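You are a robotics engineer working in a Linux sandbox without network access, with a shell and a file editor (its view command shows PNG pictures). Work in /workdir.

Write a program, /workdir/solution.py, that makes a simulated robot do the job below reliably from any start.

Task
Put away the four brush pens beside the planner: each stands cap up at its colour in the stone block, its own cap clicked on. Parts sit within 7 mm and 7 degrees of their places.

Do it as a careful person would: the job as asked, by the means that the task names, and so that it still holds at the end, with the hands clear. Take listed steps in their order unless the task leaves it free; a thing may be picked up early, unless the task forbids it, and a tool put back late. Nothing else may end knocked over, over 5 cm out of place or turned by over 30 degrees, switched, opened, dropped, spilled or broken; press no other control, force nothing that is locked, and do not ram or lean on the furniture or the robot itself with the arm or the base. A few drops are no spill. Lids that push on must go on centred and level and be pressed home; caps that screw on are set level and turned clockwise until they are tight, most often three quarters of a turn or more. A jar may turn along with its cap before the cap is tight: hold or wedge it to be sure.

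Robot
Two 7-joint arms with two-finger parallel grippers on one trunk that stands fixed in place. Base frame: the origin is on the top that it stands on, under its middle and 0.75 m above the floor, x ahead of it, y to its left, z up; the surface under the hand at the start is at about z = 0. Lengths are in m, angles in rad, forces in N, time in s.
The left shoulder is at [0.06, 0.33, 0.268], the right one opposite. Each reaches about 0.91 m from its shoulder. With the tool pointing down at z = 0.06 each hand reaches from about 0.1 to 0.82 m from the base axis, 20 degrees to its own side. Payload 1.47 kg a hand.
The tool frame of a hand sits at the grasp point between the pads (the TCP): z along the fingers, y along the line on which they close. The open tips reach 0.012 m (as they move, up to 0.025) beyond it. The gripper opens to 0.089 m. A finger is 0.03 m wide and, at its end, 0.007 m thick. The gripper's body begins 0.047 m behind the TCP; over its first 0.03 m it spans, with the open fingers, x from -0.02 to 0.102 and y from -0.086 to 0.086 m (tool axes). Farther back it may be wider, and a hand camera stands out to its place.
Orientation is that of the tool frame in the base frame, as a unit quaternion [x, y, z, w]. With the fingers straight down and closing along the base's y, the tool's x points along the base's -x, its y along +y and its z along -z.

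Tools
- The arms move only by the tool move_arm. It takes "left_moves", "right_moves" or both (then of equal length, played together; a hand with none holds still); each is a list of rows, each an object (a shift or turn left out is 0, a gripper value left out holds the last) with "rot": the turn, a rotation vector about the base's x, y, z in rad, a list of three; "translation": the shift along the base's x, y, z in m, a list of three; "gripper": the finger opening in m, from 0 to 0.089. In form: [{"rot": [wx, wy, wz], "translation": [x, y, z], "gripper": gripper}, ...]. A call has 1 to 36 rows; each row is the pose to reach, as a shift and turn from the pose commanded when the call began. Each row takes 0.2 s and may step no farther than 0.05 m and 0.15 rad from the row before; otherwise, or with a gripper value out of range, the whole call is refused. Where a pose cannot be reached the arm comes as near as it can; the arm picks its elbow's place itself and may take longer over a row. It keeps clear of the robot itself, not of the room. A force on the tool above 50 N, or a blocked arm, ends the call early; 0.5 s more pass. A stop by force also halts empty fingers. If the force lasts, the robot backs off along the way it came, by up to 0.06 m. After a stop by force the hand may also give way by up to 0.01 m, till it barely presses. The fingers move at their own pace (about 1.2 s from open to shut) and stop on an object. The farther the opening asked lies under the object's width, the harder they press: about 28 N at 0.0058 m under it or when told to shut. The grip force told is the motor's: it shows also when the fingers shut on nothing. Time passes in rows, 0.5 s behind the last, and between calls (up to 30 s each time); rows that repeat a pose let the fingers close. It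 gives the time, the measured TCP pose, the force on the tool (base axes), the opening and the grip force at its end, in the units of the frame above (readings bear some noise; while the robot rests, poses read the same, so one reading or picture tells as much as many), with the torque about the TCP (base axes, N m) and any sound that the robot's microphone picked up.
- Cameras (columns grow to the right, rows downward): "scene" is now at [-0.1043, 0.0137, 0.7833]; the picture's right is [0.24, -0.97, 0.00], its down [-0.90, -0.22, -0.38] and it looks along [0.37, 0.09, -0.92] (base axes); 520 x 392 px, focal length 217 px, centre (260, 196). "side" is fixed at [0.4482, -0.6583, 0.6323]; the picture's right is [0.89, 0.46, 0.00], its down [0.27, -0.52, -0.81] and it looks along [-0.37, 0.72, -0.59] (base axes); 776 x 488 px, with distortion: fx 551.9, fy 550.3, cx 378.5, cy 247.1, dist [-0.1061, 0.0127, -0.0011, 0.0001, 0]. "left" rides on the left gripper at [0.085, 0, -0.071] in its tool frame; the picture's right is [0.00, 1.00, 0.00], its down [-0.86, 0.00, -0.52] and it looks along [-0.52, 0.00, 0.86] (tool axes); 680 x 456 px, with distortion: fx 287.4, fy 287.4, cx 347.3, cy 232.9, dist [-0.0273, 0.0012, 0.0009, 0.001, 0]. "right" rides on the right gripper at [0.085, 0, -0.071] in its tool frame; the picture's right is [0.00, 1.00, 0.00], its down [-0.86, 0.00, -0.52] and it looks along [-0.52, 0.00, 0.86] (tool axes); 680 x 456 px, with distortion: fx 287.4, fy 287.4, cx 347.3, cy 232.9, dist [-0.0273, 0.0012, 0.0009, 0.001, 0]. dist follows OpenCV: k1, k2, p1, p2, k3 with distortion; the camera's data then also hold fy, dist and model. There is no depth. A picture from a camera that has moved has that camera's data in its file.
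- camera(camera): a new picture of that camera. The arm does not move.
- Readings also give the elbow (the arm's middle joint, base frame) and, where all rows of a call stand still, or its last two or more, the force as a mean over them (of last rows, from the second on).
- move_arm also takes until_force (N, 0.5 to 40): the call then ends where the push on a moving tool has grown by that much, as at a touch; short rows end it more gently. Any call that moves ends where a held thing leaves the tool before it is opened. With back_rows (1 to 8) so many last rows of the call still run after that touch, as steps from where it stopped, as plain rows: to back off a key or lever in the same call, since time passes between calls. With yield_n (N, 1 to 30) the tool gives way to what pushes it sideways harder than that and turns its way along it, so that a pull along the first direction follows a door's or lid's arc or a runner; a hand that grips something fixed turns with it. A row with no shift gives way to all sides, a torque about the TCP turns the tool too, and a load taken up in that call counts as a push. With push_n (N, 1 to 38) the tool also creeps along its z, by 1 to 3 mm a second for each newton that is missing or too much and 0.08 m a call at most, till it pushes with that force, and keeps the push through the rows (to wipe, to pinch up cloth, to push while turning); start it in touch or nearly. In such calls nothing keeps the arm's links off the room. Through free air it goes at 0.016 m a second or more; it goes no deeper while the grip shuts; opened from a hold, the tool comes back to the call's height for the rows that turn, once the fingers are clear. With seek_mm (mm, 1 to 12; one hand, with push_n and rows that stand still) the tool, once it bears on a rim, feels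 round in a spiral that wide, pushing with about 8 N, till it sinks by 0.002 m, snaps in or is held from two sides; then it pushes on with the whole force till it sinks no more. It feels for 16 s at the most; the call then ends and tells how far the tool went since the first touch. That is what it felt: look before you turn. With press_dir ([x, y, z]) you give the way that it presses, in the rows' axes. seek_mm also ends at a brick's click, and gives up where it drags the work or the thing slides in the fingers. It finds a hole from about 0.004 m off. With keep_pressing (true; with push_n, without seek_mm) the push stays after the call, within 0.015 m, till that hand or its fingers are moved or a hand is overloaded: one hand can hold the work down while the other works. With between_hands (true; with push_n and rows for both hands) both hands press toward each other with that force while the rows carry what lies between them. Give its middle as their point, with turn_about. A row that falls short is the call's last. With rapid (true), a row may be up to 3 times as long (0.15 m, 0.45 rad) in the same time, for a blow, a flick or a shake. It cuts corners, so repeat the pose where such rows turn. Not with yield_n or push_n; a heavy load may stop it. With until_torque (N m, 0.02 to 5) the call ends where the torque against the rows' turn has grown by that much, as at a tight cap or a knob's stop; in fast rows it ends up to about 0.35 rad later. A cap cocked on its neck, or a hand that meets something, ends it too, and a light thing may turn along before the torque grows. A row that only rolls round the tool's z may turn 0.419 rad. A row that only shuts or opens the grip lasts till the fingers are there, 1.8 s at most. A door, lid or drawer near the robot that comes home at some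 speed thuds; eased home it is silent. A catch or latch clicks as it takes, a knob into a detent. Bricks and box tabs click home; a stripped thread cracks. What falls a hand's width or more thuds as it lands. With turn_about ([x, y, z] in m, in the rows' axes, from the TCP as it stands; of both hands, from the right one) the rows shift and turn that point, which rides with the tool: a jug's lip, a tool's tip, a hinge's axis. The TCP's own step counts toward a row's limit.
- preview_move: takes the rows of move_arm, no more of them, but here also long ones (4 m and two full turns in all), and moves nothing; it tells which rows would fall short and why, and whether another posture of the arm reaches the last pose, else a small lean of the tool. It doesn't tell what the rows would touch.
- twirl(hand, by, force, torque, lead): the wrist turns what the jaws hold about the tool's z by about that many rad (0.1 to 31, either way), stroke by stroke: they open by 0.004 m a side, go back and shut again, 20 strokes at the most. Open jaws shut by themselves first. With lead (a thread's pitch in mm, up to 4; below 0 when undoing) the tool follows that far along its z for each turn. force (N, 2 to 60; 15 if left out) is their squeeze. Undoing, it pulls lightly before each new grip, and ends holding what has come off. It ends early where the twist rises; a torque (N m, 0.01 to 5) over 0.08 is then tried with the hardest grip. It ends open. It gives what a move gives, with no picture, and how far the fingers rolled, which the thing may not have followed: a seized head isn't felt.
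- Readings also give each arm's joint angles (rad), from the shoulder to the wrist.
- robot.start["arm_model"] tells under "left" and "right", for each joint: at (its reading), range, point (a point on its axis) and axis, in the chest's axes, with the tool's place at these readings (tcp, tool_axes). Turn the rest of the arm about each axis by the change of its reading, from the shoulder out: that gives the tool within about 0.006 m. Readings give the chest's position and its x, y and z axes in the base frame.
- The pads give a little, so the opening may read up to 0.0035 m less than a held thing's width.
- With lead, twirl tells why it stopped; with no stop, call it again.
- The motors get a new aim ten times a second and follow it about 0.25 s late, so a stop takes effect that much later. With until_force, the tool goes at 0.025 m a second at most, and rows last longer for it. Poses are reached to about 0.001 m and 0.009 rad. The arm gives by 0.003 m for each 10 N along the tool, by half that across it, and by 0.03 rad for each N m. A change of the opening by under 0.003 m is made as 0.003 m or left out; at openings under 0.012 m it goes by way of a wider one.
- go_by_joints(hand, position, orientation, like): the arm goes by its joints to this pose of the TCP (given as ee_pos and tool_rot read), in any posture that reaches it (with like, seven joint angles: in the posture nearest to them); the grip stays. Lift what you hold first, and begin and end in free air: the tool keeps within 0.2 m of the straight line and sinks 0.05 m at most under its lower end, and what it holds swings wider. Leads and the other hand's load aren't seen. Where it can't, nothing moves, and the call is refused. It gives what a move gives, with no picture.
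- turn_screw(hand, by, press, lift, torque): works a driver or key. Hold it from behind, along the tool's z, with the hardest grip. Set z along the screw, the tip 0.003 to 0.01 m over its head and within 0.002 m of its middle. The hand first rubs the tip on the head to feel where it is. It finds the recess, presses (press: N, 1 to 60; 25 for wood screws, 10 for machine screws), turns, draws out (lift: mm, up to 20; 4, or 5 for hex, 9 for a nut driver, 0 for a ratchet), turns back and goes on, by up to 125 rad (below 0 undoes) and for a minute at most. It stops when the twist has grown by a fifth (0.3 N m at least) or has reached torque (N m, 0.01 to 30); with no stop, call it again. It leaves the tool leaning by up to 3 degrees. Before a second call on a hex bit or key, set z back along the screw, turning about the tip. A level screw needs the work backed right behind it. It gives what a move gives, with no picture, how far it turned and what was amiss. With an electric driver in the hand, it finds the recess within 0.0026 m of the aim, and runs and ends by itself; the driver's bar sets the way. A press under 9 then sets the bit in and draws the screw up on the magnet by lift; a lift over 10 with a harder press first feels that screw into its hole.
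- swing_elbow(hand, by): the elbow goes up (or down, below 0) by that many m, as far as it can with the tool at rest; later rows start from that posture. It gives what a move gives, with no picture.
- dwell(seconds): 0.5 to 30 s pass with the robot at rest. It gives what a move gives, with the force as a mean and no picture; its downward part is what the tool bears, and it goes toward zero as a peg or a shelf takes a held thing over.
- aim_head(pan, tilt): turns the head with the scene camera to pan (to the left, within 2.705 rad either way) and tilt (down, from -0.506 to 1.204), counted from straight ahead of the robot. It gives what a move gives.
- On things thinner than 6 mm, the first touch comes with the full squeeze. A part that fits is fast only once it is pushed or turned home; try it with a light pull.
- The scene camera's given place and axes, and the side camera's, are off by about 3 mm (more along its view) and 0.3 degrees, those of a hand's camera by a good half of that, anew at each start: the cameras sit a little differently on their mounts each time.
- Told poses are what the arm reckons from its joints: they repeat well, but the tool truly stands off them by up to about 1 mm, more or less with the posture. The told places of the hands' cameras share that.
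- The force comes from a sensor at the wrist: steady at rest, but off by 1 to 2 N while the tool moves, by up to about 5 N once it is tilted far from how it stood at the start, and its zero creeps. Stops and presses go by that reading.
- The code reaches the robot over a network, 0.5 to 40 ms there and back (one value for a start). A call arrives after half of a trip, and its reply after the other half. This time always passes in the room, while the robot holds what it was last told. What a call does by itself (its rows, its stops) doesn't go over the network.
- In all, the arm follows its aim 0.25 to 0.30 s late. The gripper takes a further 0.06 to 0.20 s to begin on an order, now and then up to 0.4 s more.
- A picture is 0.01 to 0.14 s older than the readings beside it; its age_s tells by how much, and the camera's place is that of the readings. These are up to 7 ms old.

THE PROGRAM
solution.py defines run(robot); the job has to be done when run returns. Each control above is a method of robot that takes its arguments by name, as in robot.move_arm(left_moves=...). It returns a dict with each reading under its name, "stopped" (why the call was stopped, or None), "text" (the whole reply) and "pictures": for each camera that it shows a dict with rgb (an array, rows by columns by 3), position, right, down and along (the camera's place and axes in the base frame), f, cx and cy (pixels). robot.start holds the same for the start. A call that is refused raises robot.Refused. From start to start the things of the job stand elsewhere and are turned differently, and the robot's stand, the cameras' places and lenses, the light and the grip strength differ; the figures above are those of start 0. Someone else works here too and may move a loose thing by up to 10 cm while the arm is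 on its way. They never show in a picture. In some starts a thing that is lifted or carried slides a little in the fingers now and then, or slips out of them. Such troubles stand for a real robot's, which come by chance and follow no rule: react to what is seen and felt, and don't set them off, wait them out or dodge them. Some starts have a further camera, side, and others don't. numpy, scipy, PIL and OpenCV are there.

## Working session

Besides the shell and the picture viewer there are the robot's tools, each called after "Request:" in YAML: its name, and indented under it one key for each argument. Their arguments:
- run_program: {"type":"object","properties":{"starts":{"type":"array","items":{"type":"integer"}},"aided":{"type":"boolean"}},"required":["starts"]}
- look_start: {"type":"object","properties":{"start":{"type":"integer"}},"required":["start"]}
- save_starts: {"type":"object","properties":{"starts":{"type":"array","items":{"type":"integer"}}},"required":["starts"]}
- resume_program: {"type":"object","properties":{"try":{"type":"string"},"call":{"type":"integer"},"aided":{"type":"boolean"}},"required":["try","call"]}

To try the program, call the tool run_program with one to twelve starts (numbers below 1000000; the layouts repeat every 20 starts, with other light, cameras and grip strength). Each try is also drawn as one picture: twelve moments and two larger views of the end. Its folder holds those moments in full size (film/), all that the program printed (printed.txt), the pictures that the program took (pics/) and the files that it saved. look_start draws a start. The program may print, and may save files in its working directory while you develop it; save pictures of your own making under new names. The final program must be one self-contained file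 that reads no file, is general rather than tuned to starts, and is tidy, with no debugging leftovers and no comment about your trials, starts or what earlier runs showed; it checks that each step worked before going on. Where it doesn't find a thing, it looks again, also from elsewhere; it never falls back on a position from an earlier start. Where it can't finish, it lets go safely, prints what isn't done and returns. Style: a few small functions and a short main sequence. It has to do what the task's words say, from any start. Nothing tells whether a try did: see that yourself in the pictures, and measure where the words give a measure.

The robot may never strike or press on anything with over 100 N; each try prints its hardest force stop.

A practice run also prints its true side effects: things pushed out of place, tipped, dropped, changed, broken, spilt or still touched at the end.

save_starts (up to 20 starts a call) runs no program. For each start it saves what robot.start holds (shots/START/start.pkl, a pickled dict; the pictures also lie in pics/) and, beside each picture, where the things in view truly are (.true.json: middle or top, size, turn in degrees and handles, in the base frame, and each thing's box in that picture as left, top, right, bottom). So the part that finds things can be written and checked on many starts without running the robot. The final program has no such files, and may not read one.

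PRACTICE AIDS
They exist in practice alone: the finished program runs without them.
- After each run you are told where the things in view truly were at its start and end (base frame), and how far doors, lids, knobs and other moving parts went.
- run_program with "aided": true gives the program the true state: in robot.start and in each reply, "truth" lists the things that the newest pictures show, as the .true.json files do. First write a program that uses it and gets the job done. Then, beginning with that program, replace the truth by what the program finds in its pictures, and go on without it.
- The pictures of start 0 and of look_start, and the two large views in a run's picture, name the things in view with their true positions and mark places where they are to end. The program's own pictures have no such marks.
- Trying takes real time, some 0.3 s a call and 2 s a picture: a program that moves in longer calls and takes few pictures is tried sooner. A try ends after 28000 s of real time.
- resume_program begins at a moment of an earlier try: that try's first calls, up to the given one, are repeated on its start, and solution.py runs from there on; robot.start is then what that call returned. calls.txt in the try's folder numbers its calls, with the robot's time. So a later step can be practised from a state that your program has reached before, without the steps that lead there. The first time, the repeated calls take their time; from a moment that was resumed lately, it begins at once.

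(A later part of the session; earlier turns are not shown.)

Request:
run_program:
  starts: [26,29,43,44,45,46,47,48,49,50,51,52]
  aided: true

```text
start 26: the program ran to its end; ended at 440 s after 268 calls; force stops 0; side effects: none; picture: runs/018_start26/film.png
truly, at the start (base frame, m): stone pen block middle [0.226, -0.133, 0.028], turned -97.0 degrees; ochre brush pen middle [0.287, 0.274, 0.005], turned -93.0 degrees; sand brush pen middle [0.324, 0.31, 0.005], turned -114.0 degrees; sage brush pen middle [0.436, -0.061, 0.017], turned 11.0 degrees; rose brush pen middle [0.339, -0.193, 0.005], turned 150.0 degrees; ochre pen cap middle [0.206, 0.145, 0.006], turned -90.0 degrees; sand pen cap middle [0.251, -0.285, 0.006], turned -90.0 degrees; sage pen cap middle [0.345, 0.095, 0.017], turned 148.0 degrees; rose pen cap middle [0.202, 0.204, 0.006], turned -94.0 degrees; left calendar page middle [0.404, 0.16, 0.012], its own corners [[0.288, 0.195, 0.014], [0.327, 0.063, 0.009], [0.523, 0.123, 0.009], [0.481, 0.255, 0.014]], 100% lying open; planner cover middle [0.404, 0.162, 0.007], turned to 177.9 degrees (shut 0.0, open 180.0); binder clip lever middle [0.382, 0.226, 0.015], turned to 32.4 degrees (shut 0.0, open 67.0); right calendar page middle [0.445, 0.026, 0.013], its own corners [[0.327, 0.063, 0.009], [0.369, -0.068, 0.014], [0.562, -0.009, 0.014], [0.523, 0.123, 0.009]], 100% lying open; planner middle [0.448, 0.023, 0.007], turned -73.0 degrees; wire binder clip middle [0.379, 0.237, 0.002], turned 105.0 degrees; olive highlighter cap middle [0.429, 0.305, 0.006], turned 67.0 degrees
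truly, at the end (base frame, m): stone pen block middle [0.264, -0.095, 0.028], turned -97.0 degrees; ochre brush pen middle [0.28, -0.027, 0.102], turned 180.0 degrees; sand brush pen middle [0.274, -0.073, 0.102], turned 50.0 degrees; sage brush pen middle [0.268, -0.119, 0.102], turned 89.0 degrees; rose brush pen middle [0.262, -0.164, 0.102], turned -60.0 degrees; ochre pen cap middle [0.28, -0.027, 0.177], turned -69.0 degrees; sand pen cap middle [0.274, -0.073, 0.177], turned -59.0 degrees; sage pen cap middle [0.268, -0.119, 0.177], turned -79.0 degrees; rose pen cap middle [0.262, -0.164, 0.177], turned -119.0 degrees; shopping card middle [0.34, 0.78, 0.0], its own corners [[0.308, 0.835, 0.0], [0.299, 0.731, 0.0], [0.372, 0.724, 0.0], [0.382, 0.829, 0.0]], 100% lying open; print key middle [0.316, -0.582, 0.039], slid to -0.0 (shut 0.0, open 0.002); swatch card middle [0.26, 0.6, 0.0], its own corners [[0.216, 0.647, 0.0], [0.231, 0.543, 0.0], [0.304, 0.553, 0.0], [0.289, 0.657, 0.0]], 100% lying open; label printer's power key middle [0.316, -0.534, 0.039], slid to -0.0 (shut 0.0, open 0.002); label printer middle [0.36, -0.56, 0.018], turned -90.0 degrees; ink pad lid middle [0.399, 0.6, 0.014], turned to -0.0 degrees (shut 0.0, open 175.0); cassette flap middle [0.39, -0.56, 0.035], turned to -0.0 degrees (shut 0.0, open 110.0)
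truly, parts that move: planner cover turns from 0 (shut) to 180 (open) degrees: 177.9 at the start, 177.9 to 177.9 on the way, 177.9 at the end; binder clip lever turns from 0 (shut) to 67 (open) degrees: 32.4 at the start, 31.9 to 32.5 on the way, 32.5 at the end; print key slides from 0 (shut) to 2 (open) mm: -0 at the start, -0 to -0 on the way, -0 at the end; label printer's power key slides from 0 (shut) to 2 (open) mm: -0 at the start, -0 to -0 on the way, -0 at the end; cassette flap turns from 0 (shut) to 110 (open) degrees: -0 at the start, -0 to -0 on the way, -0 at the end; binder clip lever turns from 0 (shut) to 68 (open) degrees: 31.4 at the start, 31.4 to 31.4 on the way, 31.4 at the end; binder clip lever turns from 0 (shut) to 68 (open) degrees: 31.4 at the start, 31.4 to 31.4 on the way, 31.4 at the end; binder clip lever turns from 0 (shut) to 67 (open) degrees: 32.4 at the start, 32.4 to 32.4 on the way, 32.4 at the end

start 29: the program ran to its end; ended at 464 s after 280 calls; force stops 0; side effects: none; picture: runs/018_start29/film.png
truly, at the start (base frame, m): stone pen block middle [0.189, -0.027, 0.028], turned -96.0 degrees; ochre brush pen middle [0.284, 0.373, 0.005], turned -94.0 degrees; sand brush pen middle [0.324, 0.41, 0.005], turned -114.0 degrees; sage brush pen middle [0.445, 0.026, 0.017], turned 18.0 degrees; rose brush pen middle [0.35, -0.1, 0.005], turned 152.0 degrees; ochre pen cap middle [0.2, 0.245, 0.006], turned -91.0 degrees; sand pen cap middle [0.251, -0.185, 0.006], turned -90.0 degrees; sage pen cap middle [0.334, 0.17, 0.017], turned 156.0 degrees; rose pen cap middle [0.2, 0.292, 0.006], turned -92.0 degrees; binder clip lever middle [0.354, 0.304, 0.015], turned to 32.5 degrees (shut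 0.0, open 67.0); olive highlighter cap middle [0.429, 0.405, 0.006], turned 67.0 degrees; left calendar page middle [0.385, 0.242, 0.012], its own corners [[0.265, 0.261, 0.014], [0.32, 0.135, 0.009], [0.507, 0.221, 0.009], [0.448, 0.345, 0.014]], 100% lying open; wire binder clip middle [0.349, 0.315, 0.002], turned 112.0 degrees; planner cover middle [0.384, 0.244, 0.007], turned to 177.9 degrees (shut 0.0, open 180.0); olive highlighter middle [0.378, 0.428, 0.006], turned 67.0 degrees; binder clip lever middle [0.49, 0.056, 0.015], turned to 31.4 degrees (shut 0.0, open 68.0)
truly, at the end (base frame, m): stone pen block middle [0.189, -0.027, 0.028], turned -96.0 degrees; ochre brush pen middle [0.203, 0.041, 0.102], turned 134.0 degrees; sand brush pen middle [0.198, -0.006, 0.102], turned 60.0 degrees; sage brush pen middle [0.193, -0.051, 0.102], turned 108.0 degrees; rose brush pen middle [0.189, -0.096, 0.102], turned -100.0 degrees; ochre pen cap middle [0.203, 0.041, 0.177], turned -26.0 degrees; sand pen cap middle [0.198, -0.006, 0.177], turned -99.0 degrees; sage pen cap middle [0.193, -0.051, 0.177], turned -113.0 degrees; rose pen cap middle [0.189, -0.096, 0.177], turned -36.0 degrees; swatch card middle [0.26, 0.7, 0.0], its own corners [[0.216, 0.747, 0.0], [0.231, 0.643, 0.0], [0.304, 0.653, 0.0], [0.289, 0.757, 0.0]], 100% lying open; ink pad lid middle [0.399, 0.7, 0.014], turned to -0.0 degrees (shut 0.0, open 175.0); shopping card middle [0.34, 0.88, 0.0], its own corners [[0.308, 0.935, 0.0], [0.299, 0.831, 0.0], [0.372, 0.824, 0.0], [0.382, 0.929, 0.0]], 100% lying open; 'to do' stamp middle [0.488, 0.752, 0.017], turned -78.0 degrees; 'done' stamp middle [0.479, 0.642, 0.017], turned -57.0 degrees; print key middle [0.316, -0.482, 0.039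], slid to -0.0 (shut 0.0, open 0.002); 'goals' stamp middle [0.512, 0.704, 0.017], turned -111.0 degrees
truly, parts that move: binder clip lever turns from 0 (shut) to 67 (open) degrees: 32.5 at the start, 32 to 32.5 on the way, 32 at the end; planner cover turns from 0 (shut) to 180 (open) degrees: 177.9 at the start, 177.9 to 178 on the way, 177.9 at the end; binder clip lever turns from 0 (shut) to 68 (open) degrees: 31.4 at the start, 31.4 to 31.4 on the way, 31.4 at the end; binder clip lever turns from 0 (shut) to 67 (open) degrees: 32.5 at the start, 32 to 32.5 on the way, 32 at the end; print key slides from 0 (shut) to 2 (open) mm: -0 at the start, -0 to -0 on the way, -0 at the end; cassette flap turns from 0 (shut) to 110 (open) degrees: -0 at the start, -0 to -0 on the way, -0 at the end; label printer's power key slides from 0 (shut) to 2 (open) mm: -0 at the start, -0 to -0 on the way, -0 at the end; binder clip lever turns from 0 (shut) to 68 (open) degrees: 31.4 at the start, 31.4 to 31.4 on the way, 31.4 at the end

start 43: the program ran to its end; ended at 868 s after 480 calls; force stops 0; side effects: none; picture: runs/018_start43/film.png
truly, at the start (base frame, m): stone pen block middle [0.195, -0.137, 0.028], turned 116.0 degrees; ochre brush pen middle [0.287, 0.224, 0.005], turned -93.0 degrees; sand brush pen middle [0.266, 0.301, 0.005], turned -108.0 degrees; sage brush pen middle [0.448, -0.121, 0.017], turned 9.0 degrees; rose brush pen middle [0.349, -0.228, 0.005], turned 149.0 degrees; ochre pen cap middle [0.206, 0.095, 0.006], turned -90.0 degrees; sand pen cap middle [0.257, -0.299, 0.006], turned -84.0 degrees; sage pen cap middle [0.362, 0.039, 0.017], turned 146.0 degrees; rose pen cap middle [0.222, 0.171, 0.006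], turned -95.0 degrees; left calendar page middle [0.424, 0.101, 0.012], its own corners [[0.309, 0.141, 0.014], [0.343, 0.007, 0.009], [0.542, 0.061, 0.009], [0.504, 0.193, 0.014]], 100% lying open; planner cover middle [0.424, 0.104, 0.007], turned to 177.9 degrees (shut 0.0, open 180.0); binder clip lever middle [0.404, 0.168, 0.015], turned to 32.5 degrees (shut 0.0, open 67.0); wire binder clip middle [0.402, 0.179, 0.002], turned 102.0 degrees; right calendar page middle [0.46, -0.034, 0.013], its own corners [[0.343, 0.007, 0.009], [0.381, -0.125, 0.014], [0.575, -0.073, 0.014], [0.542, 0.06, 0.009]], 100% lying open; bookmark ribbon middle [0.309, 0.005, 0.002], its own corners [[0.342, 0.008, 0.006], [0.34, 0.016, 0.006], [0.276, 0.002, 0.0], [0.278, -0.006, 0.0]], 100% lying open; planner middle [0.463, -0.038, 0.007], turned -75.0 degrees
truly, at the end (base frame, m): stone pen block middle [0.195, -0.137, 0.028], turned 116.0 degrees; ochre brush pen middle [0.286, 0.227, 0.005], turned -95.0 degrees; sand brush pen middle [0.199, -0.161, 0.102], turned 101.0 degrees; sage brush pen middle [0.179, -0.119, 0.102], turned 147.0 degrees; rose brush pen middle [0.159, -0.078, 0.102], turned -70.0 degrees; ochre pen cap middle [0.206, 0.095, 0.006], turned -90.0 degrees; sand pen cap middle [0.199, -0.161, 0.177], turned -60.0 degrees; sage pen cap middle [0.178, -0.119, 0.177], turned -59.0 degrees; rose pen cap middle [0.159, -0.078, 0.177], turned -70.0 degrees; print key middle [0.316, -0.632, 0.039], slid to -0.0 (shut 0.0, open 0.002); shopping card middle [0.34, 0.73, 0.0], its own corners [[0.308, 0.785, 0.0], [0.299, 0.681, 0.0], [0.372, 0.674, 0.0], [0.382, 0.779, 0.0]], 100% lying open; label printer's power key middle [0.316, -0.584, 0.039], slid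 to -0.0 (shut 0.0, open 0.002); label printer middle [0.36, -0.61, 0.018], turned -90.0 degrees; cassette flap middle [0.39, -0.61, 0.035], turned to -0.0 degrees (shut 0.0, open 110.0); misspelt label middle [0.245, -0.59, 0.0], turned -66.0 degrees; punch plunger middle [0.492, 0.75, 0.043], slid to -0.0 (shut 0.0, open 0.007)
truly, parts that move: planner cover turns from 0 (shut) to 180 (open) degrees: 177.9 at the start, 177.9 to 177.9 on the way, 177.9 at the end; binder clip lever turns from 0 (shut) to 67 (open) degrees: 32.5 at the start, 32.2 to 32.5 on the way, 32.2 at the end; label printer's power key slides from 0 (shut) to 2 (open) mm: -0 at the start, -0 to -0 on the way, -0 at the end; cassette flap turns from 0 (shut) to 110 (open) degrees: -0 at the start, -0 to -0 on the way, -0 at the end; print key slides from 0 (shut) to 2 (open) mm: -0 at the start, -0 to -0 on the way, -0 at the end; binder clip lever turns from 0 (shut) to 68 (open) degrees: 31.4 at the start, 31.4 to 31.4 on the way, 31.4 at the end; punch plunger slides from 0 (shut) to 7 (open) mm: -0 at the start, -0 to -0 on the way, -0 at the end; ink pad lid turns from 0 (shut) to 175 (open) degrees: -0 at the start, -0 to -0 on the way, -0 at the end
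73 Trying again: the pen is not where it was.
218 Trying again: the pen is not to be seen in the fingers.
254 Trying again: the pen is not to be seen in the fingers.
364 Trying again: the pen is not to be seen in the fingers.
400 Trying again: the pen is not to be seen in the fingers.
435 Trying again: the pen is not to be seen in the fingers.
470 Trying again: the pen is not to be seen in the fingers.
480 Not done: pen of ochre.
480 Not done: cap of ochre.

start 44: the program ran to its end; ended at 481 s after 287 calls; force stops 0; side effects: none; picture: runs/018_start44/film.png
truly, at the start (base frame, m): stone pen block middle [0.196, -0.228, 0.028], turned -76.0 degrees; ochre brush pen middle [0.287, 0.174, 0.005], turned -93.0 degrees; sand brush pen middle [0.324, 0.21, 0.005], turned -114.0 degrees; sage brush pen middle [0.432, -0.184, 0.017], turned 7.0 degrees; rose brush pen middle [0.367, -0.267, 0.005], turned 154.0 degrees; ochre pen cap middle [0.206, 0.045, 0.006], turned -90.0 degrees; sand pen cap middle [0.251, -0.385, 0.006], turned -90.0 degrees; sage pen cap middle [0.352, -0.021, 0.017], turned 144.0 degrees; rose pen cap middle [0.206, 0.12, 0.006], turned -90.0 degrees; HB pencil middle [0.516, -0.485, 0.004], turned -90.0 degrees; 2B pencil middle [0.516, -0.518, 0.004], turned -92.0 degrees; cassette flap middle [0.39, -0.66, 0.035], turned to -0.0 degrees (shut 0.0, open 110.0); blush highlighter middle [0.67, -0.313, 0.066], turned 0.0 degrees; electric pencil sharpener middle [0.622, -0.68, 0.056], turned -90.0 degrees; label printer middle [0.36, -0.66, 0.018], turned -90.0 degrees; print key middle [0.316, -0.682, 0.039], slid to -0.0 (shut 0.0, open 0.002)
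truly, at the end (base frame, m): stone pen block middle [0.196, -0.228, 0.028], turned -76.0 degrees; ochre brush pen middle [0.185, -0.159, 0.102], turned 140.0 degrees; sand brush pen middle [0.197, -0.204, 0.102], turned 100.0 degrees; sage brush pen middle [0.208, -0.249, 0.102], turned 128.0 degrees; rose brush pen middle [0.22, -0.293, 0.102], turned -71.0 degrees; ochre pen cap middle [0.185, -0.159, 0.177], turned -30.0 degrees; sand pen cap middle [0.197, -0.204, 0.177], turned -80.0 degrees; sage pen cap middle [0.208, -0.249, 0.177], turned -69.0 degrees; rose pen cap middle [0.22, -0.293, 0.177], turned -70.0 degrees; print key middle [0.316, -0.682, 0.039], slid to -0.0 (shut 0.0, open 0.002); label printer's power key middle [0.316, -0.634, 0.039], slid to -0.0 (shut 0.0, open 0.002); label printer middle [0.36, -0.66, 0.018], turned -90.0 degrees; cassette flap middle [0.39, -0.66, 0.035], turned to -0.0 degrees (shut 0.0, open 110.0); shopping card middle [0.34, 0.68, 0.0], its own corners [[0.308, 0.735, 0.0], [0.299, 0.631, 0.0], [0.372, 0.624, 0.0], [0.382, 0.729, 0.0]], 100% lying open; misspelt label middle [0.245, -0.64, 0.0], turned -66.0 degrees; punch plunger middle [0.492, 0.7, 0.043], slid to -0.0 (shut 0.0, open 0.007)
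truly, parts that move: cassette flap turns from 0 (shut) to 110 (open) degrees: -0 at the start, -0 to -0 on the way, -0 at the end; print key slides from 0 (shut) to 2 (open) mm: -0 at the start, -0 to -0 on the way, -0 at the end; binder clip lever turns from 0 (shut) to 67 (open) degrees: 32.4 at the start, 32 to 33.7 on the way, 33.2 at the end; planner cover turns from 0 (shut) to 180 (open) degrees: 177.9 at the start, 177.9 to 177.9 on the way, 177.9 at the end; punch plunger slides from 0 (shut) to 7 (open) mm: -0 at the start, -0 to -0 on the way, -0 at the end; binder clip lever turns from 0 (shut) to 68 (open) degrees: 31.4 at the start, 31.4 to 31.4 on the way, 31.4 at the end; label printer's power key slides from 0 (shut) to 2 (open) mm: -0 at the start, -0 to -0 on the way, -0 at the end; ink pad lid turns from 0 (shut) to 175 (open) degrees: -0 at the start, -0 to -0 on the way, -0 at the end

start 45: the program ran to its end; ended at 451 s after 270 calls; force stops 0; side effects: none; picture: runs/018_start45/film.png
truly, at the start (base frame, m): stone pen block middle [0.206, -0.094, 0.028], turned -80.0 degrees; ochre brush pen middle [0.287, 0.274, 0.005], turned -93.0 degrees; sand brush pen middle [0.324, 0.31, 0.005], turned -114.0 degrees; sage brush pen middle [0.424, -0.068, 0.017], turned 14.0 degrees; rose brush pen middle [0.357, -0.177, 0.005], turned 151.0 degrees; ochre pen cap middle [0.206, 0.145, 0.006], turned -90.0 degrees; sand pen cap middle [0.251, -0.285, 0.006], turned -90.0 degrees; sage pen cap middle [0.324, 0.083, 0.017], turned 152.0 degrees; rose pen cap middle [0.216, 0.218, 0.006], turned -93.0 degrees; blush highlighter cap middle [0.669, -0.213, 0.122], turned 0.0 degrees; sepia fineliner cap middle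 [0.669, -0.187, 0.122], turned 0.0 degrees; black fineliner cap middle [0.669, -0.161, 0.122], turned 0.0 degrees; binder clip lever middle [0.471, -0.042, 0.015], turned to 31.4 degrees (shut 0.0, open 68.0); wire binder clip middle [0.475, -0.052, 0.002], turned -70.0 degrees; blush highlighter middle [0.67, -0.213, 0.066], turned 0.0 degrees; sepia fineliner middle [0.67, -0.187, 0.066], turned 0.0 degrees
truly, at the end (base frame, m): stone pen block middle [0.206, -0.094, 0.028], turned -80.0 degrees; ochre brush pen middle [0.2, -0.025, 0.102], turned 131.0 degrees; sand brush pen middle [0.209, -0.071, 0.102], turned 121.0 degrees; sage brush pen middle [0.216, -0.116, 0.102], turned 130.0 degrees; rose brush pen middle [0.225, -0.161, 0.102], turned -60.0 degrees; ochre pen cap middle [0.2, -0.025, 0.177], turned -40.0 degrees; sand pen cap middle [0.209, -0.071, 0.177], turned -70.0 degrees; sage pen cap middle [0.216, -0.116, 0.177], turned -79.0 degrees; rose pen cap middle [0.225, -0.161, 0.177], turned -70.0 degrees; print key middle [0.316, -0.582, 0.039], slid to -0.0 (shut 0.0, open 0.002); shopping card middle [0.34, 0.78, 0.0], its own corners [[0.308, 0.835, 0.0], [0.299, 0.731, 0.0], [0.372, 0.724, 0.0], [0.382, 0.829, 0.0]], 100% lying open; swatch card middle [0.26, 0.6, 0.0], its own corners [[0.216, 0.647, 0.0], [0.231, 0.543, 0.0], [0.304, 0.553, 0.0], [0.289, 0.657, 0.0]], 100% lying open; label printer's power key middle [0.316, -0.534, 0.039], slid to -0.0 (shut 0.0, open 0.002); label printer middle [0.36, -0.56, 0.018], turned -90.0 degrees; ink pad lid middle [0.399, 0.6, 0.014], turned to -0.0 degrees (shut 0.0, open 175.0); cassette flap middle [0.39, -0.56, 0.035], turned to -0.0 degrees (shut 0.0, open 110.0)
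truly, parts that move: binder clip lever turns from 0 (shut) to 68 (open) degrees: 31.4 at the start, 31.4 to 31.4 on the way, 31.4 at the end; print key slides from 0 (shut) to 2 (open) mm: -0 at the start, -0 to -0 on the way, -0 at the end; label printer's power key slides from 0 (shut) to 2 (open) mm: -0 at the start, -0 to -0 on the way, -0 at the end; cassette flap turns from 0 (shut) to 110 (open) degrees: -0 at the start, -0 to -0 on the way, -0 at the end; planner cover turns from 0 (shut) to 180 (open) degrees: 177.9 at the start, 177.9 to 178 on the way, 177.9 at the end; binder clip lever turns from 0 (shut) to 67 (open) degrees: 32.3 at the start, 32.2 to 33.2 on the way, 33.2 at the end; planner spine turns from -2 (shut) to 93 (open) degrees: 89 at the start, 89 to 89 on the way, 89 at the end; ink pad lid turns from 0 (shut) to 175 (open) degrees: -0 at the start, -0 to -0 on the way, -0 at the end

start 46: the program ran to its end; ended at 445 s after 271 calls; force stops 0; side effects: none; picture: runs/018_start46/film.png
truly, at the start (base frame, m): stone pen block middle [0.226, -0.133, 0.028], turned -97.0 degrees; ochre brush pen middle [0.287, 0.274, 0.005], turned -93.0 degrees; sand brush pen middle [0.324, 0.31, 0.005], turned -114.0 degrees; sage brush pen middle [0.436, -0.061, 0.017], turned 11.0 degrees; rose brush pen middle [0.339, -0.193, 0.005], turned 150.0 degrees; ochre pen cap middle [0.206, 0.145, 0.006], turned -90.0 degrees; sand pen cap middle [0.251, -0.285, 0.006], turned -90.0 degrees; sage pen cap middle [0.345, 0.095, 0.017], turned 148.0 degrees; rose pen cap middle [0.202, 0.204, 0.006], turned -94.0 degrees; right calendar page middle [0.445, 0.026, 0.013], its own corners [[0.327, 0.063, 0.009], [0.369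, -0.068, 0.014], [0.562, -0.009, 0.014], [0.523, 0.123, 0.009]], 100% lying open; left calendar page middle [0.404, 0.16, 0.012], its own corners [[0.288, 0.195, 0.014], [0.327, 0.063, 0.009], [0.523, 0.123, 0.009], [0.481, 0.255, 0.014]], 100% lying open; planner middle [0.448, 0.023, 0.007], turned -73.0 degrees; planner cover middle [0.404, 0.162, 0.007], turned to 177.9 degrees (shut 0.0, open 180.0); bookmark ribbon middle [0.293, 0.06, 0.002], its own corners [[0.325, 0.064, 0.006], [0.323, 0.072, 0.006], [0.26, 0.056, 0.0], [0.262, 0.047, 0.0]], 100% lying open; binder clip lever middle [0.382, 0.226, 0.015], turned to 32.4 degrees (shut 0.0, open 67.0); binder clip lever middle [0.485, -0.038, 0.015], turned to 31.4 degrees (shut 0.0, open 68.0)
truly, at the end (base frame, m): stone pen block middle [0.226, -0.133, 0.028], turned -97.0 degrees; ochre brush pen middle [0.241, -0.065, 0.102], turned 141.0 degrees; sand brush pen middle [0.236, -0.11, 0.102], turned 60.0 degrees; sage brush pen middle [0.23, -0.156, 0.102], turned 112.0 degrees; rose brush pen middle [0.225, -0.201, 0.102], turned -100.0 degrees; ochre pen cap middle [0.241, -0.065, 0.177], turned -49.0 degrees; sand pen cap middle [0.236, -0.11, 0.177], turned -71.0 degrees; sage pen cap middle [0.23, -0.156, 0.177], turned -79.0 degrees; rose pen cap middle [0.225, -0.201, 0.177], turned -89.0 degrees; shopping card middle [0.34, 0.78, 0.0], its own corners [[0.308, 0.835, 0.0], [0.299, 0.731, 0.0], [0.372, 0.724, 0.0], [0.382, 0.829, 0.0]], 100% lying open; print key middle [0.316, -0.582, 0.039], slid to -0.0 (shut 0.0, open 0.002); swatch card middle [0.26, 0.6, 0.0], its own corners [[0.216, 0.647, 0.0], [0.231, 0.543, 0.0], [0.304, 0.553, 0.0], [0.289, 0.657, 0.0]], 100% lying open; label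 printer's power key middle [0.316, -0.534, 0.039], slid to -0.0 (shut 0.0, open 0.002); ink pad lid middle [0.399, 0.6, 0.014], turned to -0.0 degrees (shut 0.0, open 175.0); label printer middle [0.36, -0.56, 0.018], turned -90.0 degrees; cassette flap middle [0.39, -0.56, 0.035], turned to -0.0 degrees (shut 0.0, open 110.0)
truly, parts that move: planner cover turns from 0 (shut) to 180 (open) degrees: 177.9 at the start, 177.9 to 177.9 on the way, 177.9 at the end; binder clip lever turns from 0 (shut) to 67 (open) degrees: 32.4 at the start, 32.4 to 32.4 on the way, 32.4 at the end; binder clip lever turns from 0 (shut) to 68 (open) degrees: 31.4 at the start, 31.4 to 31.4 on the way, 31.4 at the end; print key slides from 0 (shut) to 2 (open) mm: -0 at the start, -0 to -0 on the way, -0 at the end; label printer's power key slides from 0 (shut) to 2 (open) mm: -0 at the start, -0 to -0 on the way, -0 at the end; cassette flap turns from 0 (shut) to 110 (open) degrees: -0 at the start, -0 to -0 on the way, -0 at the end; binder clip lever turns from 0 (shut) to 68 (open) degrees: 31.4 at the start, 31.4 to 31.4 on the way, 31.4 at the end; binder clip lever turns from 0 (shut) to 67 (open) degrees: 32.4 at the start, 32.3 to 33.8 on the way, 32.3 at the end

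start 47: the program ran to its end; ended at 456 s after 273 calls; force stops 0; side effects: none; picture: runs/018_start47/film.png
truly, at the start (base frame, m): stone pen block middle [0.188, -0.151, 0.028], turned -106.0 degrees; ochre brush pen middle [0.287, 0.224, 0.005], turned -93.0 degrees; sand brush pen middle [0.305, 0.265, 0.005], turned -111.0 degrees; sage brush pen middle [0.446, -0.119, 0.017], turned 5.0 degrees; rose brush pen middle [0.348, -0.229, 0.005], turned 153.0 degrees; ochre pen cap middle [0.206, 0.095, 0.006], turned -90.0 degrees; sand pen cap middle [0.26, -0.333, 0.006], turned -87.0 degrees; sage pen cap middle [0.372, 0.046, 0.017], turned 142.0 degrees; rose pen cap middle [0.192, 0.16, 0.006], turned -91.0 degrees; blush highlighter cap middle [0.669, -0.263, 0.122], turned 0.0 degrees; sepia fineliner cap middle [0.669, -0.237, 0.122], turned 0.0 degrees; HB pencil middle [0.516, -0.435, 0.004], turned -90.0 degrees; left calendar page middle [0.438, 0.104, 0.012], its own corners [[0.326, 0.152, 0.014], [0.351, 0.016, 0.009], [0.552, 0.055, 0.009], [0.524, 0.19, 0.014]], 100% lying open; black fineliner cap middle [0.669, -0.211, 0.122], turned 0.0 degrees; planner cover middle [0.438, 0.106, 0.007], turned to 177.9 degrees (shut 0.0, open 180.0); 2B pencil middle [0.516, -0.468, 0.004], turned -92.0 degrees
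truly, at the end (base frame, m): stone pen block middle [0.127, -0.109, 0.028], turned -109.0 degrees; ochre brush pen middle [0.156, -0.046, 0.102], turned 160.0 degrees; sand brush pen middle [0.141, -0.089, 0.102], turned 100.0 degrees; sage brush pen middle [0.127, -0.133, 0.102], turned 99.0 degrees; rose brush pen middle [0.112, -0.177, 0.102], turned -100.0 degrees; ochre pen cap middle [0.155, -0.047, 0.177], turned -70.0 degrees; sand pen cap middle [0.141, -0.089, 0.177], turned -90.0 degrees; sage pen cap middle [0.127, -0.133, 0.177], turned -110.0 degrees; rose pen cap middle [0.111, -0.177, 0.177], turned -100.0 degrees; print key middle [0.316, -0.632, 0.039], slid to -0.0 (shut 0.0, open 0.002); shopping card middle [0.34, 0.73, 0.0], its own corners [[0.308, 0.785, 0.0], [0.299, 0.681, 0.0], [0.372, 0.674, 0.0], [0.382, 0.779, 0.0]], 100% lying open; label printer's power key middle [0.316, -0.584, 0.039], slid to -0.0 (shut 0.0, open 0.002); label printer middle [0.36, -0.61, 0.018], turned -90.0 degrees; cassette flap middle [0.39, -0.61, 0.035], turned to -0.0 degrees (shut 0.0, open 110.0); misspelt label middle [0.245, -0.59, 0.0], turned -66.0 degrees; punch plunger middle [0.492, 0.75, 0.043], slid to -0.0 (shut 0.0, open 0.007)
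truly, parts that move: planner cover turns from 0 (shut) to 180 (open) degrees: 177.9 at the start, 177.9 to 178 on the way, 177.9 at the end; label printer's power key slides from 0 (shut) to 2 (open) mm: -0 at the start, -0 to -0 on the way, -0 at the end; cassette flap turns from 0 (shut) to 110 (open) degrees: -0 at the start, -0 to -0 on the way, -0 at the end; binder clip lever turns from 0 (shut) to 67 (open) degrees: 32.4 at the start, 32.2 to 33.7 on the way, 32.2 at the end; binder clip lever turns from 0 (shut) to 68 (open) degrees: 31.4 at the start, 31.4 to 31.4 on the way, 31.4 at the end; ink pad lid turns from 0 (shut) to 175 (open) degrees: -0 at the start, -0 to -0 on the way, -0 at the end; binder clip lever turns from 0 (shut) to 68 (open) degrees: 31.4 at the start, 31.4 to 31.4 on the way, 31.4 at the end; binder clip lever turns from 0 (shut) to 67 (open) degrees: 32.4 at the start, 32.4 to 32.4 on the way, 32.4 at the end

start 48: the program ran to its end; ended at 444 s after 266 calls; force stops 0; side effects: none; picture: runs/018_start48/film.png
truly, at the start (base frame, m): stone pen block middle [0.203, -0.109, 0.028], turned -71.0 degrees; ochre brush pen middle [0.287, 0.275, 0.005], turned -93.0 degrees; sand brush pen middle [0.324, 0.31, 0.005], turned -114.0 degrees; sage brush pen middle [0.473, -0.065, 0.017], turned 21.0 degrees; rose brush pen middle [0.366, -0.187, 0.005], turned 157.0 degrees; ochre pen cap middle [0.206, 0.145, 0.006], turned -90.0 degrees; sand pen cap middle [0.251, -0.285, 0.006], turned -90.0 degrees; sage pen cap middle [0.356, 0.074, 0.017], turned 158.0 degrees; rose pen cap middle [0.186, 0.192, 0.006], turned -87.0 degrees; left calendar page middle [0.404, 0.147, 0.012], its own corners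 [[0.283, 0.163, 0.014], [0.344, 0.039, 0.009], [0.527, 0.131, 0.009], [0.463, 0.254, 0.014]], 100% lying open; planner cover middle [0.403, 0.15, 0.007], turned to 177.9 degrees (shut 0.0, open 180.0); binder clip lever middle [0.371, 0.209, 0.015], turned to 32.3 degrees (shut 0.0, open 67.0); right calendar page middle [0.467, 0.023, 0.013], its own corners [[0.344, 0.039, 0.009], [0.407, -0.083, 0.014], [0.587, 0.007, 0.014], [0.527, 0.131, 0.009]], 100% lying open; bookmark ribbon middle [0.311, 0.03, 0.002], its own corners [[0.342, 0.04, 0.006], [0.339, 0.047, 0.006], [0.279, 0.021, 0.0], [0.282, 0.013, 0.0]], 100% lying open; planner middle [0.47, 0.019, 0.007], turned -63.0 degrees; wire binder clip middle [0.366, 0.219, 0.002], turned 114.0 degrees
truly, at the end (base frame, m): stone pen block middle [0.203, -0.109, 0.028], turned -71.0 degrees; ochre brush pen middle [0.187, -0.042, 0.102], turned 150.0 degrees; sand brush pen middle [0.202, -0.085, 0.102], turned 120.0 degrees; sage brush pen middle [0.217, -0.129, 0.102], turned 140.0 degrees; rose brush pen middle [0.232, -0.173, 0.102], turned -61.0 degrees; ochre pen cap middle [0.187, -0.042, 0.177], turned -31.0 degrees; sand pen cap middle [0.202, -0.085, 0.177], turned -90.0 degrees; sage pen cap middle [0.217, -0.129, 0.177], turned -68.0 degrees; rose pen cap middle [0.232, -0.173, 0.177], turned -70.0 degrees; shopping card middle [0.34, 0.78, 0.0], its own corners [[0.308, 0.836, 0.0], [0.299, 0.731, 0.0], [0.372, 0.724, 0.0], [0.381, 0.829, 0.0]], 100% lying open; print key middle [0.316, -0.582, 0.039], slid to -0.0 (shut 0.0, open 0.002); swatch card middle [0.26, 0.6, 0.0], its own corners [[0.216, 0.647, 0.0], [0.231, 0.543, 0.0], [0.304, 0.553, 0.0], [0.289, 0.657, 0.0]], 100% lying open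; label printer's power key middle [0.316, -0.534, 0.039], slid to -0.0 (shut 0.0, open 0.002); ink pad lid middle [0.399, 0.6, 0.014], turned to -0.0 degrees (shut 0.0, open 175.0); label printer middle [0.36, -0.56, 0.018], turned -90.0 degrees; cassette flap middle [0.39, -0.56, 0.035], turned to -0.0 degrees (shut 0.0, open 110.0)
truly, parts that move: planner cover turns from 0 (shut) to 180 (open) degrees: 177.9 at the start, 177.9 to 177.9 on the way, 177.9 at the end; binder clip lever turns from 0 (shut) to 67 (open) degrees: 32.3 at the start, 32.3 to 34.3 on the way, 32.3 at the end; print key slides from 0 (shut) to 2 (open) mm: -0 at the start, -0 to -0 on the way, -0 at the end; label printer's power key slides from 0 (shut) to 2 (open) mm: -0 at the start, -0 to -0 on the way, -0 at the end; cassette flap turns from 0 (shut) to 110 (open) degrees: -0 at the start, -0 to -0 on the way, -0 at the end; binder clip lever turns from 0 (shut) to 68 (open) degrees: 31.4 at the start, 31.4 to 31.4 on the way, 31.4 at the end; ink pad lid turns from 0 (shut) to 175 (open) degrees: -0 at the start, -0 to -0 on the way, -0 at the end; binder clip lever turns from 0 (shut) to 67 (open) degrees: 32.3 at the start, 32.3 to 32.3 on the way, 32.3 at the end

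start 49: the program ran to its end; ended at 442 s after 270 calls; force stops 0; side effects: none; picture: runs/018_start49/film.png
truly, at the start (base frame, m): stone pen block middle [0.189, -0.027, 0.028], turned -96.0 degrees; ochre brush pen middle [0.284, 0.373, 0.005], turned -94.0 degrees; sand brush pen middle [0.324, 0.41, 0.005], turned -114.0 degrees; sage brush pen middle [0.445, 0.027, 0.017], turned 19.0 degrees; rose brush pen middle [0.35, -0.099, 0.005], turned 152.0 degrees; ochre pen cap middle [0.2, 0.245, 0.006], turned -91.0 degrees; sand pen cap middle [0.251, -0.185, 0.006], turned -90.0 degrees; sage pen cap middle [0.334, 0.17, 0.017], turned 156.0 degrees; rose pen cap middle [0.2, 0.292, 0.006], turned -92.0 degrees; left calendar page middle [0.384, 0.242, 0.012], its own corners [[0.265, 0.261, 0.014], [0.32, 0.135, 0.009], [0.507, 0.221, 0.009], [0.448, 0.345, 0.014]], 100% lying open; binder clip lever middle [0.353, 0.304, 0.015], turned to 32.5 degrees (shut 0.0, open 67.0); sepia fineliner cap middle [0.669, -0.087, 0.122], turned 0.0 degrees; blush highlighter cap middle [0.669, -0.113, 0.122], turned 0.0 degrees; black fineliner cap middle [0.669, -0.061, 0.122], turned 0.0 degrees; planner cover middle [0.383, 0.244, 0.007], turned to 177.9 degrees (shut 0.0, open 180.0); wire binder clip middle [0.349, 0.315, 0.002], turned 112.0 degrees
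truly, at the end (base frame, m): stone pen block middle [0.189, -0.027, 0.028], turned -96.0 degrees; ochre brush pen middle [0.203, 0.041, 0.102], turned 134.0 degrees; sand brush pen middle [0.198, -0.005, 0.102], turned 60.0 degrees; sage brush pen middle [0.194, -0.051, 0.102], turned 112.0 degrees; rose brush pen middle [0.189, -0.096, 0.102], turned -100.0 degrees; ochre pen cap middle [0.203, 0.041, 0.177], turned -70.0 degrees; sand pen cap middle [0.198, -0.005, 0.177], turned -100.0 degrees; sage pen cap middle [0.194, -0.051, 0.177], turned -99.0 degrees; rose pen cap middle [0.189, -0.096, 0.177], turned -90.0 degrees; swatch card middle [0.26, 0.7, 0.0], its own corners [[0.216, 0.747, 0.0], [0.231, 0.643, 0.0], [0.304, 0.653, 0.0], [0.289, 0.757, 0.0]], 100% lying open; ink pad lid middle [0.399, 0.7, 0.014], turned to -0.0 degrees (shut 0.0, open 175.0); sepia ink pad middle [0.4, 0.7, 0.006], turned -90.0 degrees; shopping card middle [0.34, 0.88, 0.0], its own corners [[0.308, 0.936, 0.0], [0.299, 0.831, 0.0], [0.372, 0.824, 0.0], [0.381, 0.929, 0.0]], 100% lying open; 'to do' stamp middle [0.488, 0.752, 0.017], turned -78.0 degrees; 'done' stamp middle [0.479, 0.642, 0.017], turned -57.0 degrees; print key middle [0.316, -0.482, 0.039], slid to -0.0 (shut 0.0, open 0.002)
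truly, parts that move: binder clip lever turns from 0 (shut) to 67 (open) degrees: 32.5 at the start, 32.2 to 32.9 on the way, 32.9 at the end; planner cover turns from 0 (shut) to 180 (open) degrees: 177.9 at the start, 177.9 to 177.9 on the way, 177.9 at the end; print key slides from 0 (shut) to 2 (open) mm: -0 at the start, -0 to -0 on the way, -0 at the end; cassette flap turns from 0 (shut) to 110 (open) degrees: -0 at the start, -0 to -0 on the way, -0 at the end; label printer's power key slides from 0 (shut) to 2 (open) mm: -0 at the start, -0 to -0 on the way, -0 at the end; binder clip lever turns from 0 (shut) to 68 (open) degrees: 31.4 at the start, 31.4 to 31.4 on the way, 31.4 at the end; ink pad lid turns from 0 (shut) to 175 (open) degrees: -0 at the start, -0 to -0 on the way, -0 at the end; binder clip lever turns from 0 (shut) to 68 (open) degrees: 31.4 at the start, 31.4 to 31.4 on the way, 31.4 at the end

start 50: the program ran to its end; ended at 461 s after 284 calls; force stops 0; side effects: none; picture: runs/018_start50/film.png
truly, at the start (base frame, m): stone pen block middle [0.184, -0.021, 0.028], turned -73.0 degrees; ochre brush pen middle [0.287, 0.325, 0.005], turned -93.0 degrees; sand brush pen middle [0.324, 0.36, 0.005], turned -114.0 degrees; sage brush pen middle [0.431, -0.016, 0.017], turned 16.0 degrees; rose brush pen middle [0.368, -0.132, 0.005], turned 156.0 degrees; ochre pen cap middle [0.206, 0.195, 0.006], turned -90.0 degrees; sand pen cap middle [0.251, -0.235, 0.006], turned -90.0 degrees; sage pen cap middle [0.327, 0.132, 0.017], turned 153.0 degrees; rose pen cap middle [0.191, 0.248, 0.006], turned -88.0 degrees; left calendar page middle [0.381, 0.201, 0.012], its own corners [[0.262, 0.227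, 0.014], [0.311, 0.098, 0.009], [0.502, 0.175, 0.009], [0.449, 0.302, 0.014]], 100% lying open; planner cover middle [0.38, 0.204, 0.007], turned to 177.9 degrees (shut 0.0, open 180.0); binder clip lever middle [0.353, 0.265, 0.015], turned to 32.3 degrees (shut 0.0, open 67.0); wire binder clip middle [0.349, 0.276, 0.002], turned 109.0 degrees; right calendar page middle [0.433, 0.072, 0.013], its own corners [[0.311, 0.098, 0.009], [0.365, -0.029, 0.014], [0.552, 0.046, 0.014], [0.502, 0.175, 0.009]], 100% lying open; planner middle [0.436, 0.068, 0.007], turned -68.0 degrees; binder clip lever middle [0.478, 0.011, 0.015], turned to 31.4 degrees (shut 0.0, open 68.0)
truly, at the end (base frame, m): stone pen block middle [0.184, -0.021, 0.028], turned -73.0 degrees; ochre brush pen middle [0.171, 0.048, 0.102], turned 120.0 degrees; sand brush pen middle [0.185, 0.003, 0.102], turned 80.0 degrees; sage brush pen middle [0.197, -0.041, 0.102], turned 92.0 degrees; rose brush pen middle [0.211, -0.085, 0.102], turned -100.0 degrees; ochre pen cap middle [0.171, 0.047, 0.177], turned -59.0 degrees; sand pen cap middle [0.185, 0.003, 0.177], turned -90.0 degrees; sage pen cap middle [0.197, -0.041, 0.177], turned -109.0 degrees; rose pen cap middle [0.211, -0.085, 0.177], turned -120.0 degrees; swatch card middle [0.26, 0.65, 0.0], its own corners [[0.216, 0.697, 0.0], [0.231, 0.593, 0.0], [0.304, 0.603, 0.0], [0.289, 0.707, 0.0]], 100% lying open; shopping card middle [0.34, 0.83, 0.0], its own corners [[0.308, 0.886, 0.0], [0.299, 0.781, 0.0], [0.372, 0.774, 0.0], [0.381, 0.879, 0.0]], 100% lying open; ink pad lid middle [0.399, 0.65, 0.014], turned to -0.0 degrees (shut 0.0, open 175.0); sepia ink pad middle [0.4, 0.65, 0.006], turned -90.0 degrees; print key middle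 [0.316, -0.532, 0.039], slid to -0.0 (shut 0.0, open 0.002); 'to do' stamp middle [0.488, 0.702, 0.017], turned -78.0 degrees; punch plunger middle [0.492, 0.85, 0.043], slid to -0.0 (shut 0.0, open 0.007)
truly, parts that move: planner cover turns from 0 (shut) to 180 (open) degrees: 177.9 at the start, 177.9 to 177.9 on the way, 177.9 at the end; binder clip lever turns from 0 (shut) to 67 (open) degrees: 32.3 at the start, 32.3 to 32.3 on the way, 32.3 at the end; binder clip lever turns from 0 (shut) to 68 (open) degrees: 31.4 at the start, 31.4 to 31.4 on the way, 31.4 at the end; print key slides from 0 (shut) to 2 (open) mm: -0 at the start, -0 to -0 on the way, -0 at the end; binder clip lever turns from 0 (shut) to 67 (open) degrees: 32.3 at the start, 32.2 to 34 on the way, 32.2 at the end; label printer's power key slides from 0 (shut) to 2 (open) mm: -0 at the start, -0 to -0 on the way, -0 at the end; cassette flap turns from 0 (shut) to 110 (open) degrees: -0 at the start, -0 to -0 on the way, -0 at the end; binder clip lever turns from 0 (shut) to 68 (open) degrees: 31.4 at the start, 31.4 to 31.4 on the way, 31.4 at the end

start 51: the program ran to its end; ended at 434 s after 263 calls; force stops 0; side effects: none; picture: runs/018_start51/film.png
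truly, at the start (base frame, m): stone pen block middle [0.189, -0.101, 0.028], turned -95.0 degrees; ochre brush pen middle [0.287, 0.274, 0.005], turned -93.0 degrees; sand brush pen middle [0.324, 0.31, 0.005], turned -114.0 degrees; sage brush pen middle [0.442, -0.06, 0.017], turned 12.0 degrees; rose brush pen middle [0.356, -0.179, 0.005], turned 151.0 degrees; ochre pen cap middle [0.206, 0.145, 0.006], turned -90.0 degrees; sand pen cap middle [0.251, -0.285, 0.006], turned -90.0 degrees; sage pen cap middle [0.348, 0.095, 0.017], turned 149.0 degrees; rose pen cap middle [0.213, 0.215, 0.006], turned -93.0 degrees; sepia fineliner cap middle [0.669, -0.187, 0.122], turned 0.0 degrees; blush highlighter cap middle [0.669, -0.213, 0.122], turned 0.0 degrees; black fineliner cap middle [0.669, -0.161, 0.122], turned 0.0 degrees; left calendar page middle [0.407, 0.161, 0.012], its own corners [[0.291, 0.195, 0.014], [0.331, 0.063, 0.009], [0.526, 0.125, 0.009], [0.483, 0.256, 0.014]], 100% lying open; planner cover middle [0.407, 0.163, 0.007], turned to 177.9 degrees (shut 0.0, open 180.0); binder clip lever middle [0.384, 0.227, 0.015], turned to 32.5 degrees (shut 0.0, open 67.0); binder clip lever middle [0.49, -0.036, 0.015], turned to 31.4 degrees (shut 0.0, open 68.0)
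truly, at the end (base frame, m): stone pen block middle [0.189, -0.101, 0.028], turned -95.0 degrees; ochre brush pen middle [0.202, -0.033, 0.102], turned 139.0 degrees; sand brush pen middle [0.197, -0.079, 0.102], turned 79.0 degrees; sage brush pen middle [0.193, -0.125, 0.102], turned 113.0 degrees; rose brush pen middle [0.19, -0.17, 0.102], turned -88.0 degrees; ochre pen cap middle [0.202, -0.033, 0.177], turned -50.0 degrees; sand pen cap middle [0.197, -0.079, 0.177], turned -80.0 degrees; sage pen cap middle [0.193, -0.125, 0.177], turned -88.0 degrees; rose pen cap middle [0.19, -0.17, 0.177], turned -90.0 degrees; shopping card middle [0.34, 0.78, 0.0], its own corners [[0.308, 0.835, 0.0], [0.299, 0.731, 0.0], [0.372, 0.724, 0.0], [0.382, 0.829, 0.0]], 100% lying open; print key middle [0.316, -0.582, 0.039], slid to -0.0 (shut 0.0, open 0.002); swatch card middle [0.26, 0.6, 0.0], its own corners [[0.216, 0.647, 0.0], [0.231, 0.543, 0.0], [0.304, 0.553, 0.0], [0.289, 0.657, 0.0]], 100% lying open; label printer's power key middle [0.316, -0.534, 0.039], slid to -0.0 (shut 0.0, open 0.002); ink pad lid middle [0.399, 0.6, 0.014], turned to -0.0 degrees (shut 0.0, open 175.0); label printer middle [0.36, -0.56, 0.018], turned -90.0 degrees; cassette flap middle [0.39, -0.56, 0.035], turned to -0.0 degrees (shut 0.0, open 110.0)
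truly, parts that move: planner cover turns from 0 (shut) to 180 (open) degrees: 177.9 at the start, 177.9 to 177.9 on the way, 177.9 at the end; binder clip lever turns from 0 (shut) to 67 (open) degrees: 32.5 at the start, 32.5 to 32.5 on the way, 32.5 at the end; binder clip lever turns from 0 (shut) to 68 (open) degrees: 31.4 at the start, 31.4 to 31.4 on the way, 31.4 at the end; print key slides from 0 (shut) to 2 (open) mm: -0 at the start, -0 to -0 on the way, -0 at the end; label printer's power key slides from 0 (shut) to 2 (open) mm: -0 at the start, -0 to -0 on the way, -0 at the end; cassette flap turns from 0 (shut) to 110 (open) degrees: -0 at the start, -0 to -0 on the way, -0 at the end; binder clip lever turns from 0 (shut) to 68 (open) degrees: 31.4 at the start, 31.4 to 31.4 on the way, 31.4 at the end; binder clip lever turns from 0 (shut) to 67 (open) degrees: 32.5 at the start, 32.1 to 33.2 on the way, 33.2 at the end

start 52: the program ran to its end; ended at 1084 s after 504 calls; force stops 0; side effects: sharpener tipped; sharpener was pushed out of place; picture: runs/018_start52/film.png
truly, at the start (base frame, m): stone pen block middle [0.211, -0.019, 0.028], turned -99.0 degrees; ochre brush pen middle [0.272, 0.323, 0.005], turned -90.0 degrees; sand brush pen middle [0.324, 0.36, 0.005], turned -114.0 degrees; sage brush pen middle [0.431, -0.018, 0.017], turned 14.0 degrees; rose brush pen middle [0.367, -0.117, 0.005], turned 154.0 degrees; ochre pen cap middle [0.198, 0.189, 0.006], turned -87.0 degrees; sand pen cap middle [0.251, -0.235, 0.006], turned -90.0 degrees; sage pen cap middle [0.332, 0.134, 0.017], turned 151.0 degrees; rose pen cap middle [0.206, 0.27, 0.006], turned -90.0 degrees; black fineliner cap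 middle [0.669, -0.111, 0.122], turned 0.0 degrees; sepia fineliner cap middle [0.669, -0.137, 0.122], turned 0.0 degrees; blush highlighter cap middle [0.669, -0.163, 0.122], turned 0.0 degrees; binder clip lever middle [0.479, 0.008, 0.015], turned to 31.4 degrees (shut 0.0, open 68.0); wire binder clip middle [0.482, -0.003, 0.002], turned -70.0 degrees; black fineliner middle [0.67, -0.111, 0.066], turned 0.0 degrees; right calendar page middle [0.436, 0.07, 0.013], its own corners [[0.316, 0.101, 0.009], [0.364, -0.028, 0.014], [0.554, 0.04, 0.014], [0.509, 0.171, 0.009]], 100% lying open
truly, at the end (base frame, m): stone pen block middle [0.211, -0.019, 0.028], turned -99.0 degrees; ochre brush pen middle [0.23, 0.048, 0.102], turned 110.0 degrees; sand brush pen middle [0.221, 0.003, 0.102], turned 128.0 degrees; sage brush pen middle [0.214, -0.043, 0.102], turned 150.0 degrees; rose brush pen middle [0.207, -0.088, 0.102], turned -100.0 degrees; ochre pen cap middle [0.229, 0.049, 0.177], turned -80.0 degrees; sand pen cap middle [0.586, -0.1, 0.006], turned 16.0 degrees; sage pen cap middle [0.214, -0.043, 0.177], turned -68.0 degrees; rose pen cap middle [0.207, -0.088, 0.177], turned -109.0 degrees; swatch card middle [0.26, 0.65, 0.0], its own corners [[0.216, 0.697, 0.0], [0.231, 0.593, 0.0], [0.304, 0.603, 0.0], [0.289, 0.707, 0.0]], 100% lying open; shopping card middle [0.34, 0.83, 0.0], its own corners [[0.308, 0.885, 0.0], [0.299, 0.781, 0.0], [0.372, 0.774, 0.0], [0.382, 0.879, 0.0]], 100% lying open; ink pad lid middle [0.399, 0.65, 0.014], turned to -0.0 degrees (shut 0.0, open 175.0); sepia ink pad middle [0.4, 0.65, 0.006], turned -90.0 degrees; print key middle [0.316, -0.532, 0.039], slid to -0.0 (shut 0.0, open 0.002); 'to do' stamp middle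 [0.488, 0.702, 0.017], turned -78.0 degrees; label printer middle [0.36, -0.51, 0.018], turned -90.0 degrees
truly, parts that move: binder clip lever turns from 0 (shut) to 68 (open) degrees: 31.4 at the start, 31.4 to 31.4 on the way, 31.4 at the end; print key slides from 0 (shut) to 2 (open) mm: -0 at the start, -0 to -0 on the way, -0 at the end; cassette flap turns from 0 (shut) to 110 (open) degrees: -0 at the start, -0 to -0 on the way, -0 at the end; binder clip lever turns from 0 (shut) to 67 (open) degrees: 32.2 at the start, 32.2 to 33.8 on the way, 32.3 at the end; label printer's power key slides from 0 (shut) to 2 (open) mm: -0 at the start, -0 to -0 on the way, -0 at the end; planner cover turns from 0 (shut) to 180 (open) degrees: 177.9 at the start, 177.9 to 177.9 on the way, 177.9 at the end; planner spine turns from -2 (shut) to 93 (open) degrees: 89 at the start, 89 to 89 on the way, 89 at the end; ink pad lid turns from 0 (shut) to 175 (open) degrees: -0 at the start, -0 to -0 on the way, -0 at the end
150 Trying again: the left hand fell short: stopped in row 7 (left hand): the held thing left the tool; the commanded pose is now the measured one.
293 Trying again: the sand cap is not to be seen.
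345 Trying again: the sand cap is not to be seen.
376 Trying again: the sand cap is not to be seen.
421 Trying again: the sand cap is not to be seen.
462 Trying again: the sand cap is not to be seen.
503 Trying again: the sand cap is not to be seen.
504 Not done: cap of sand.
```

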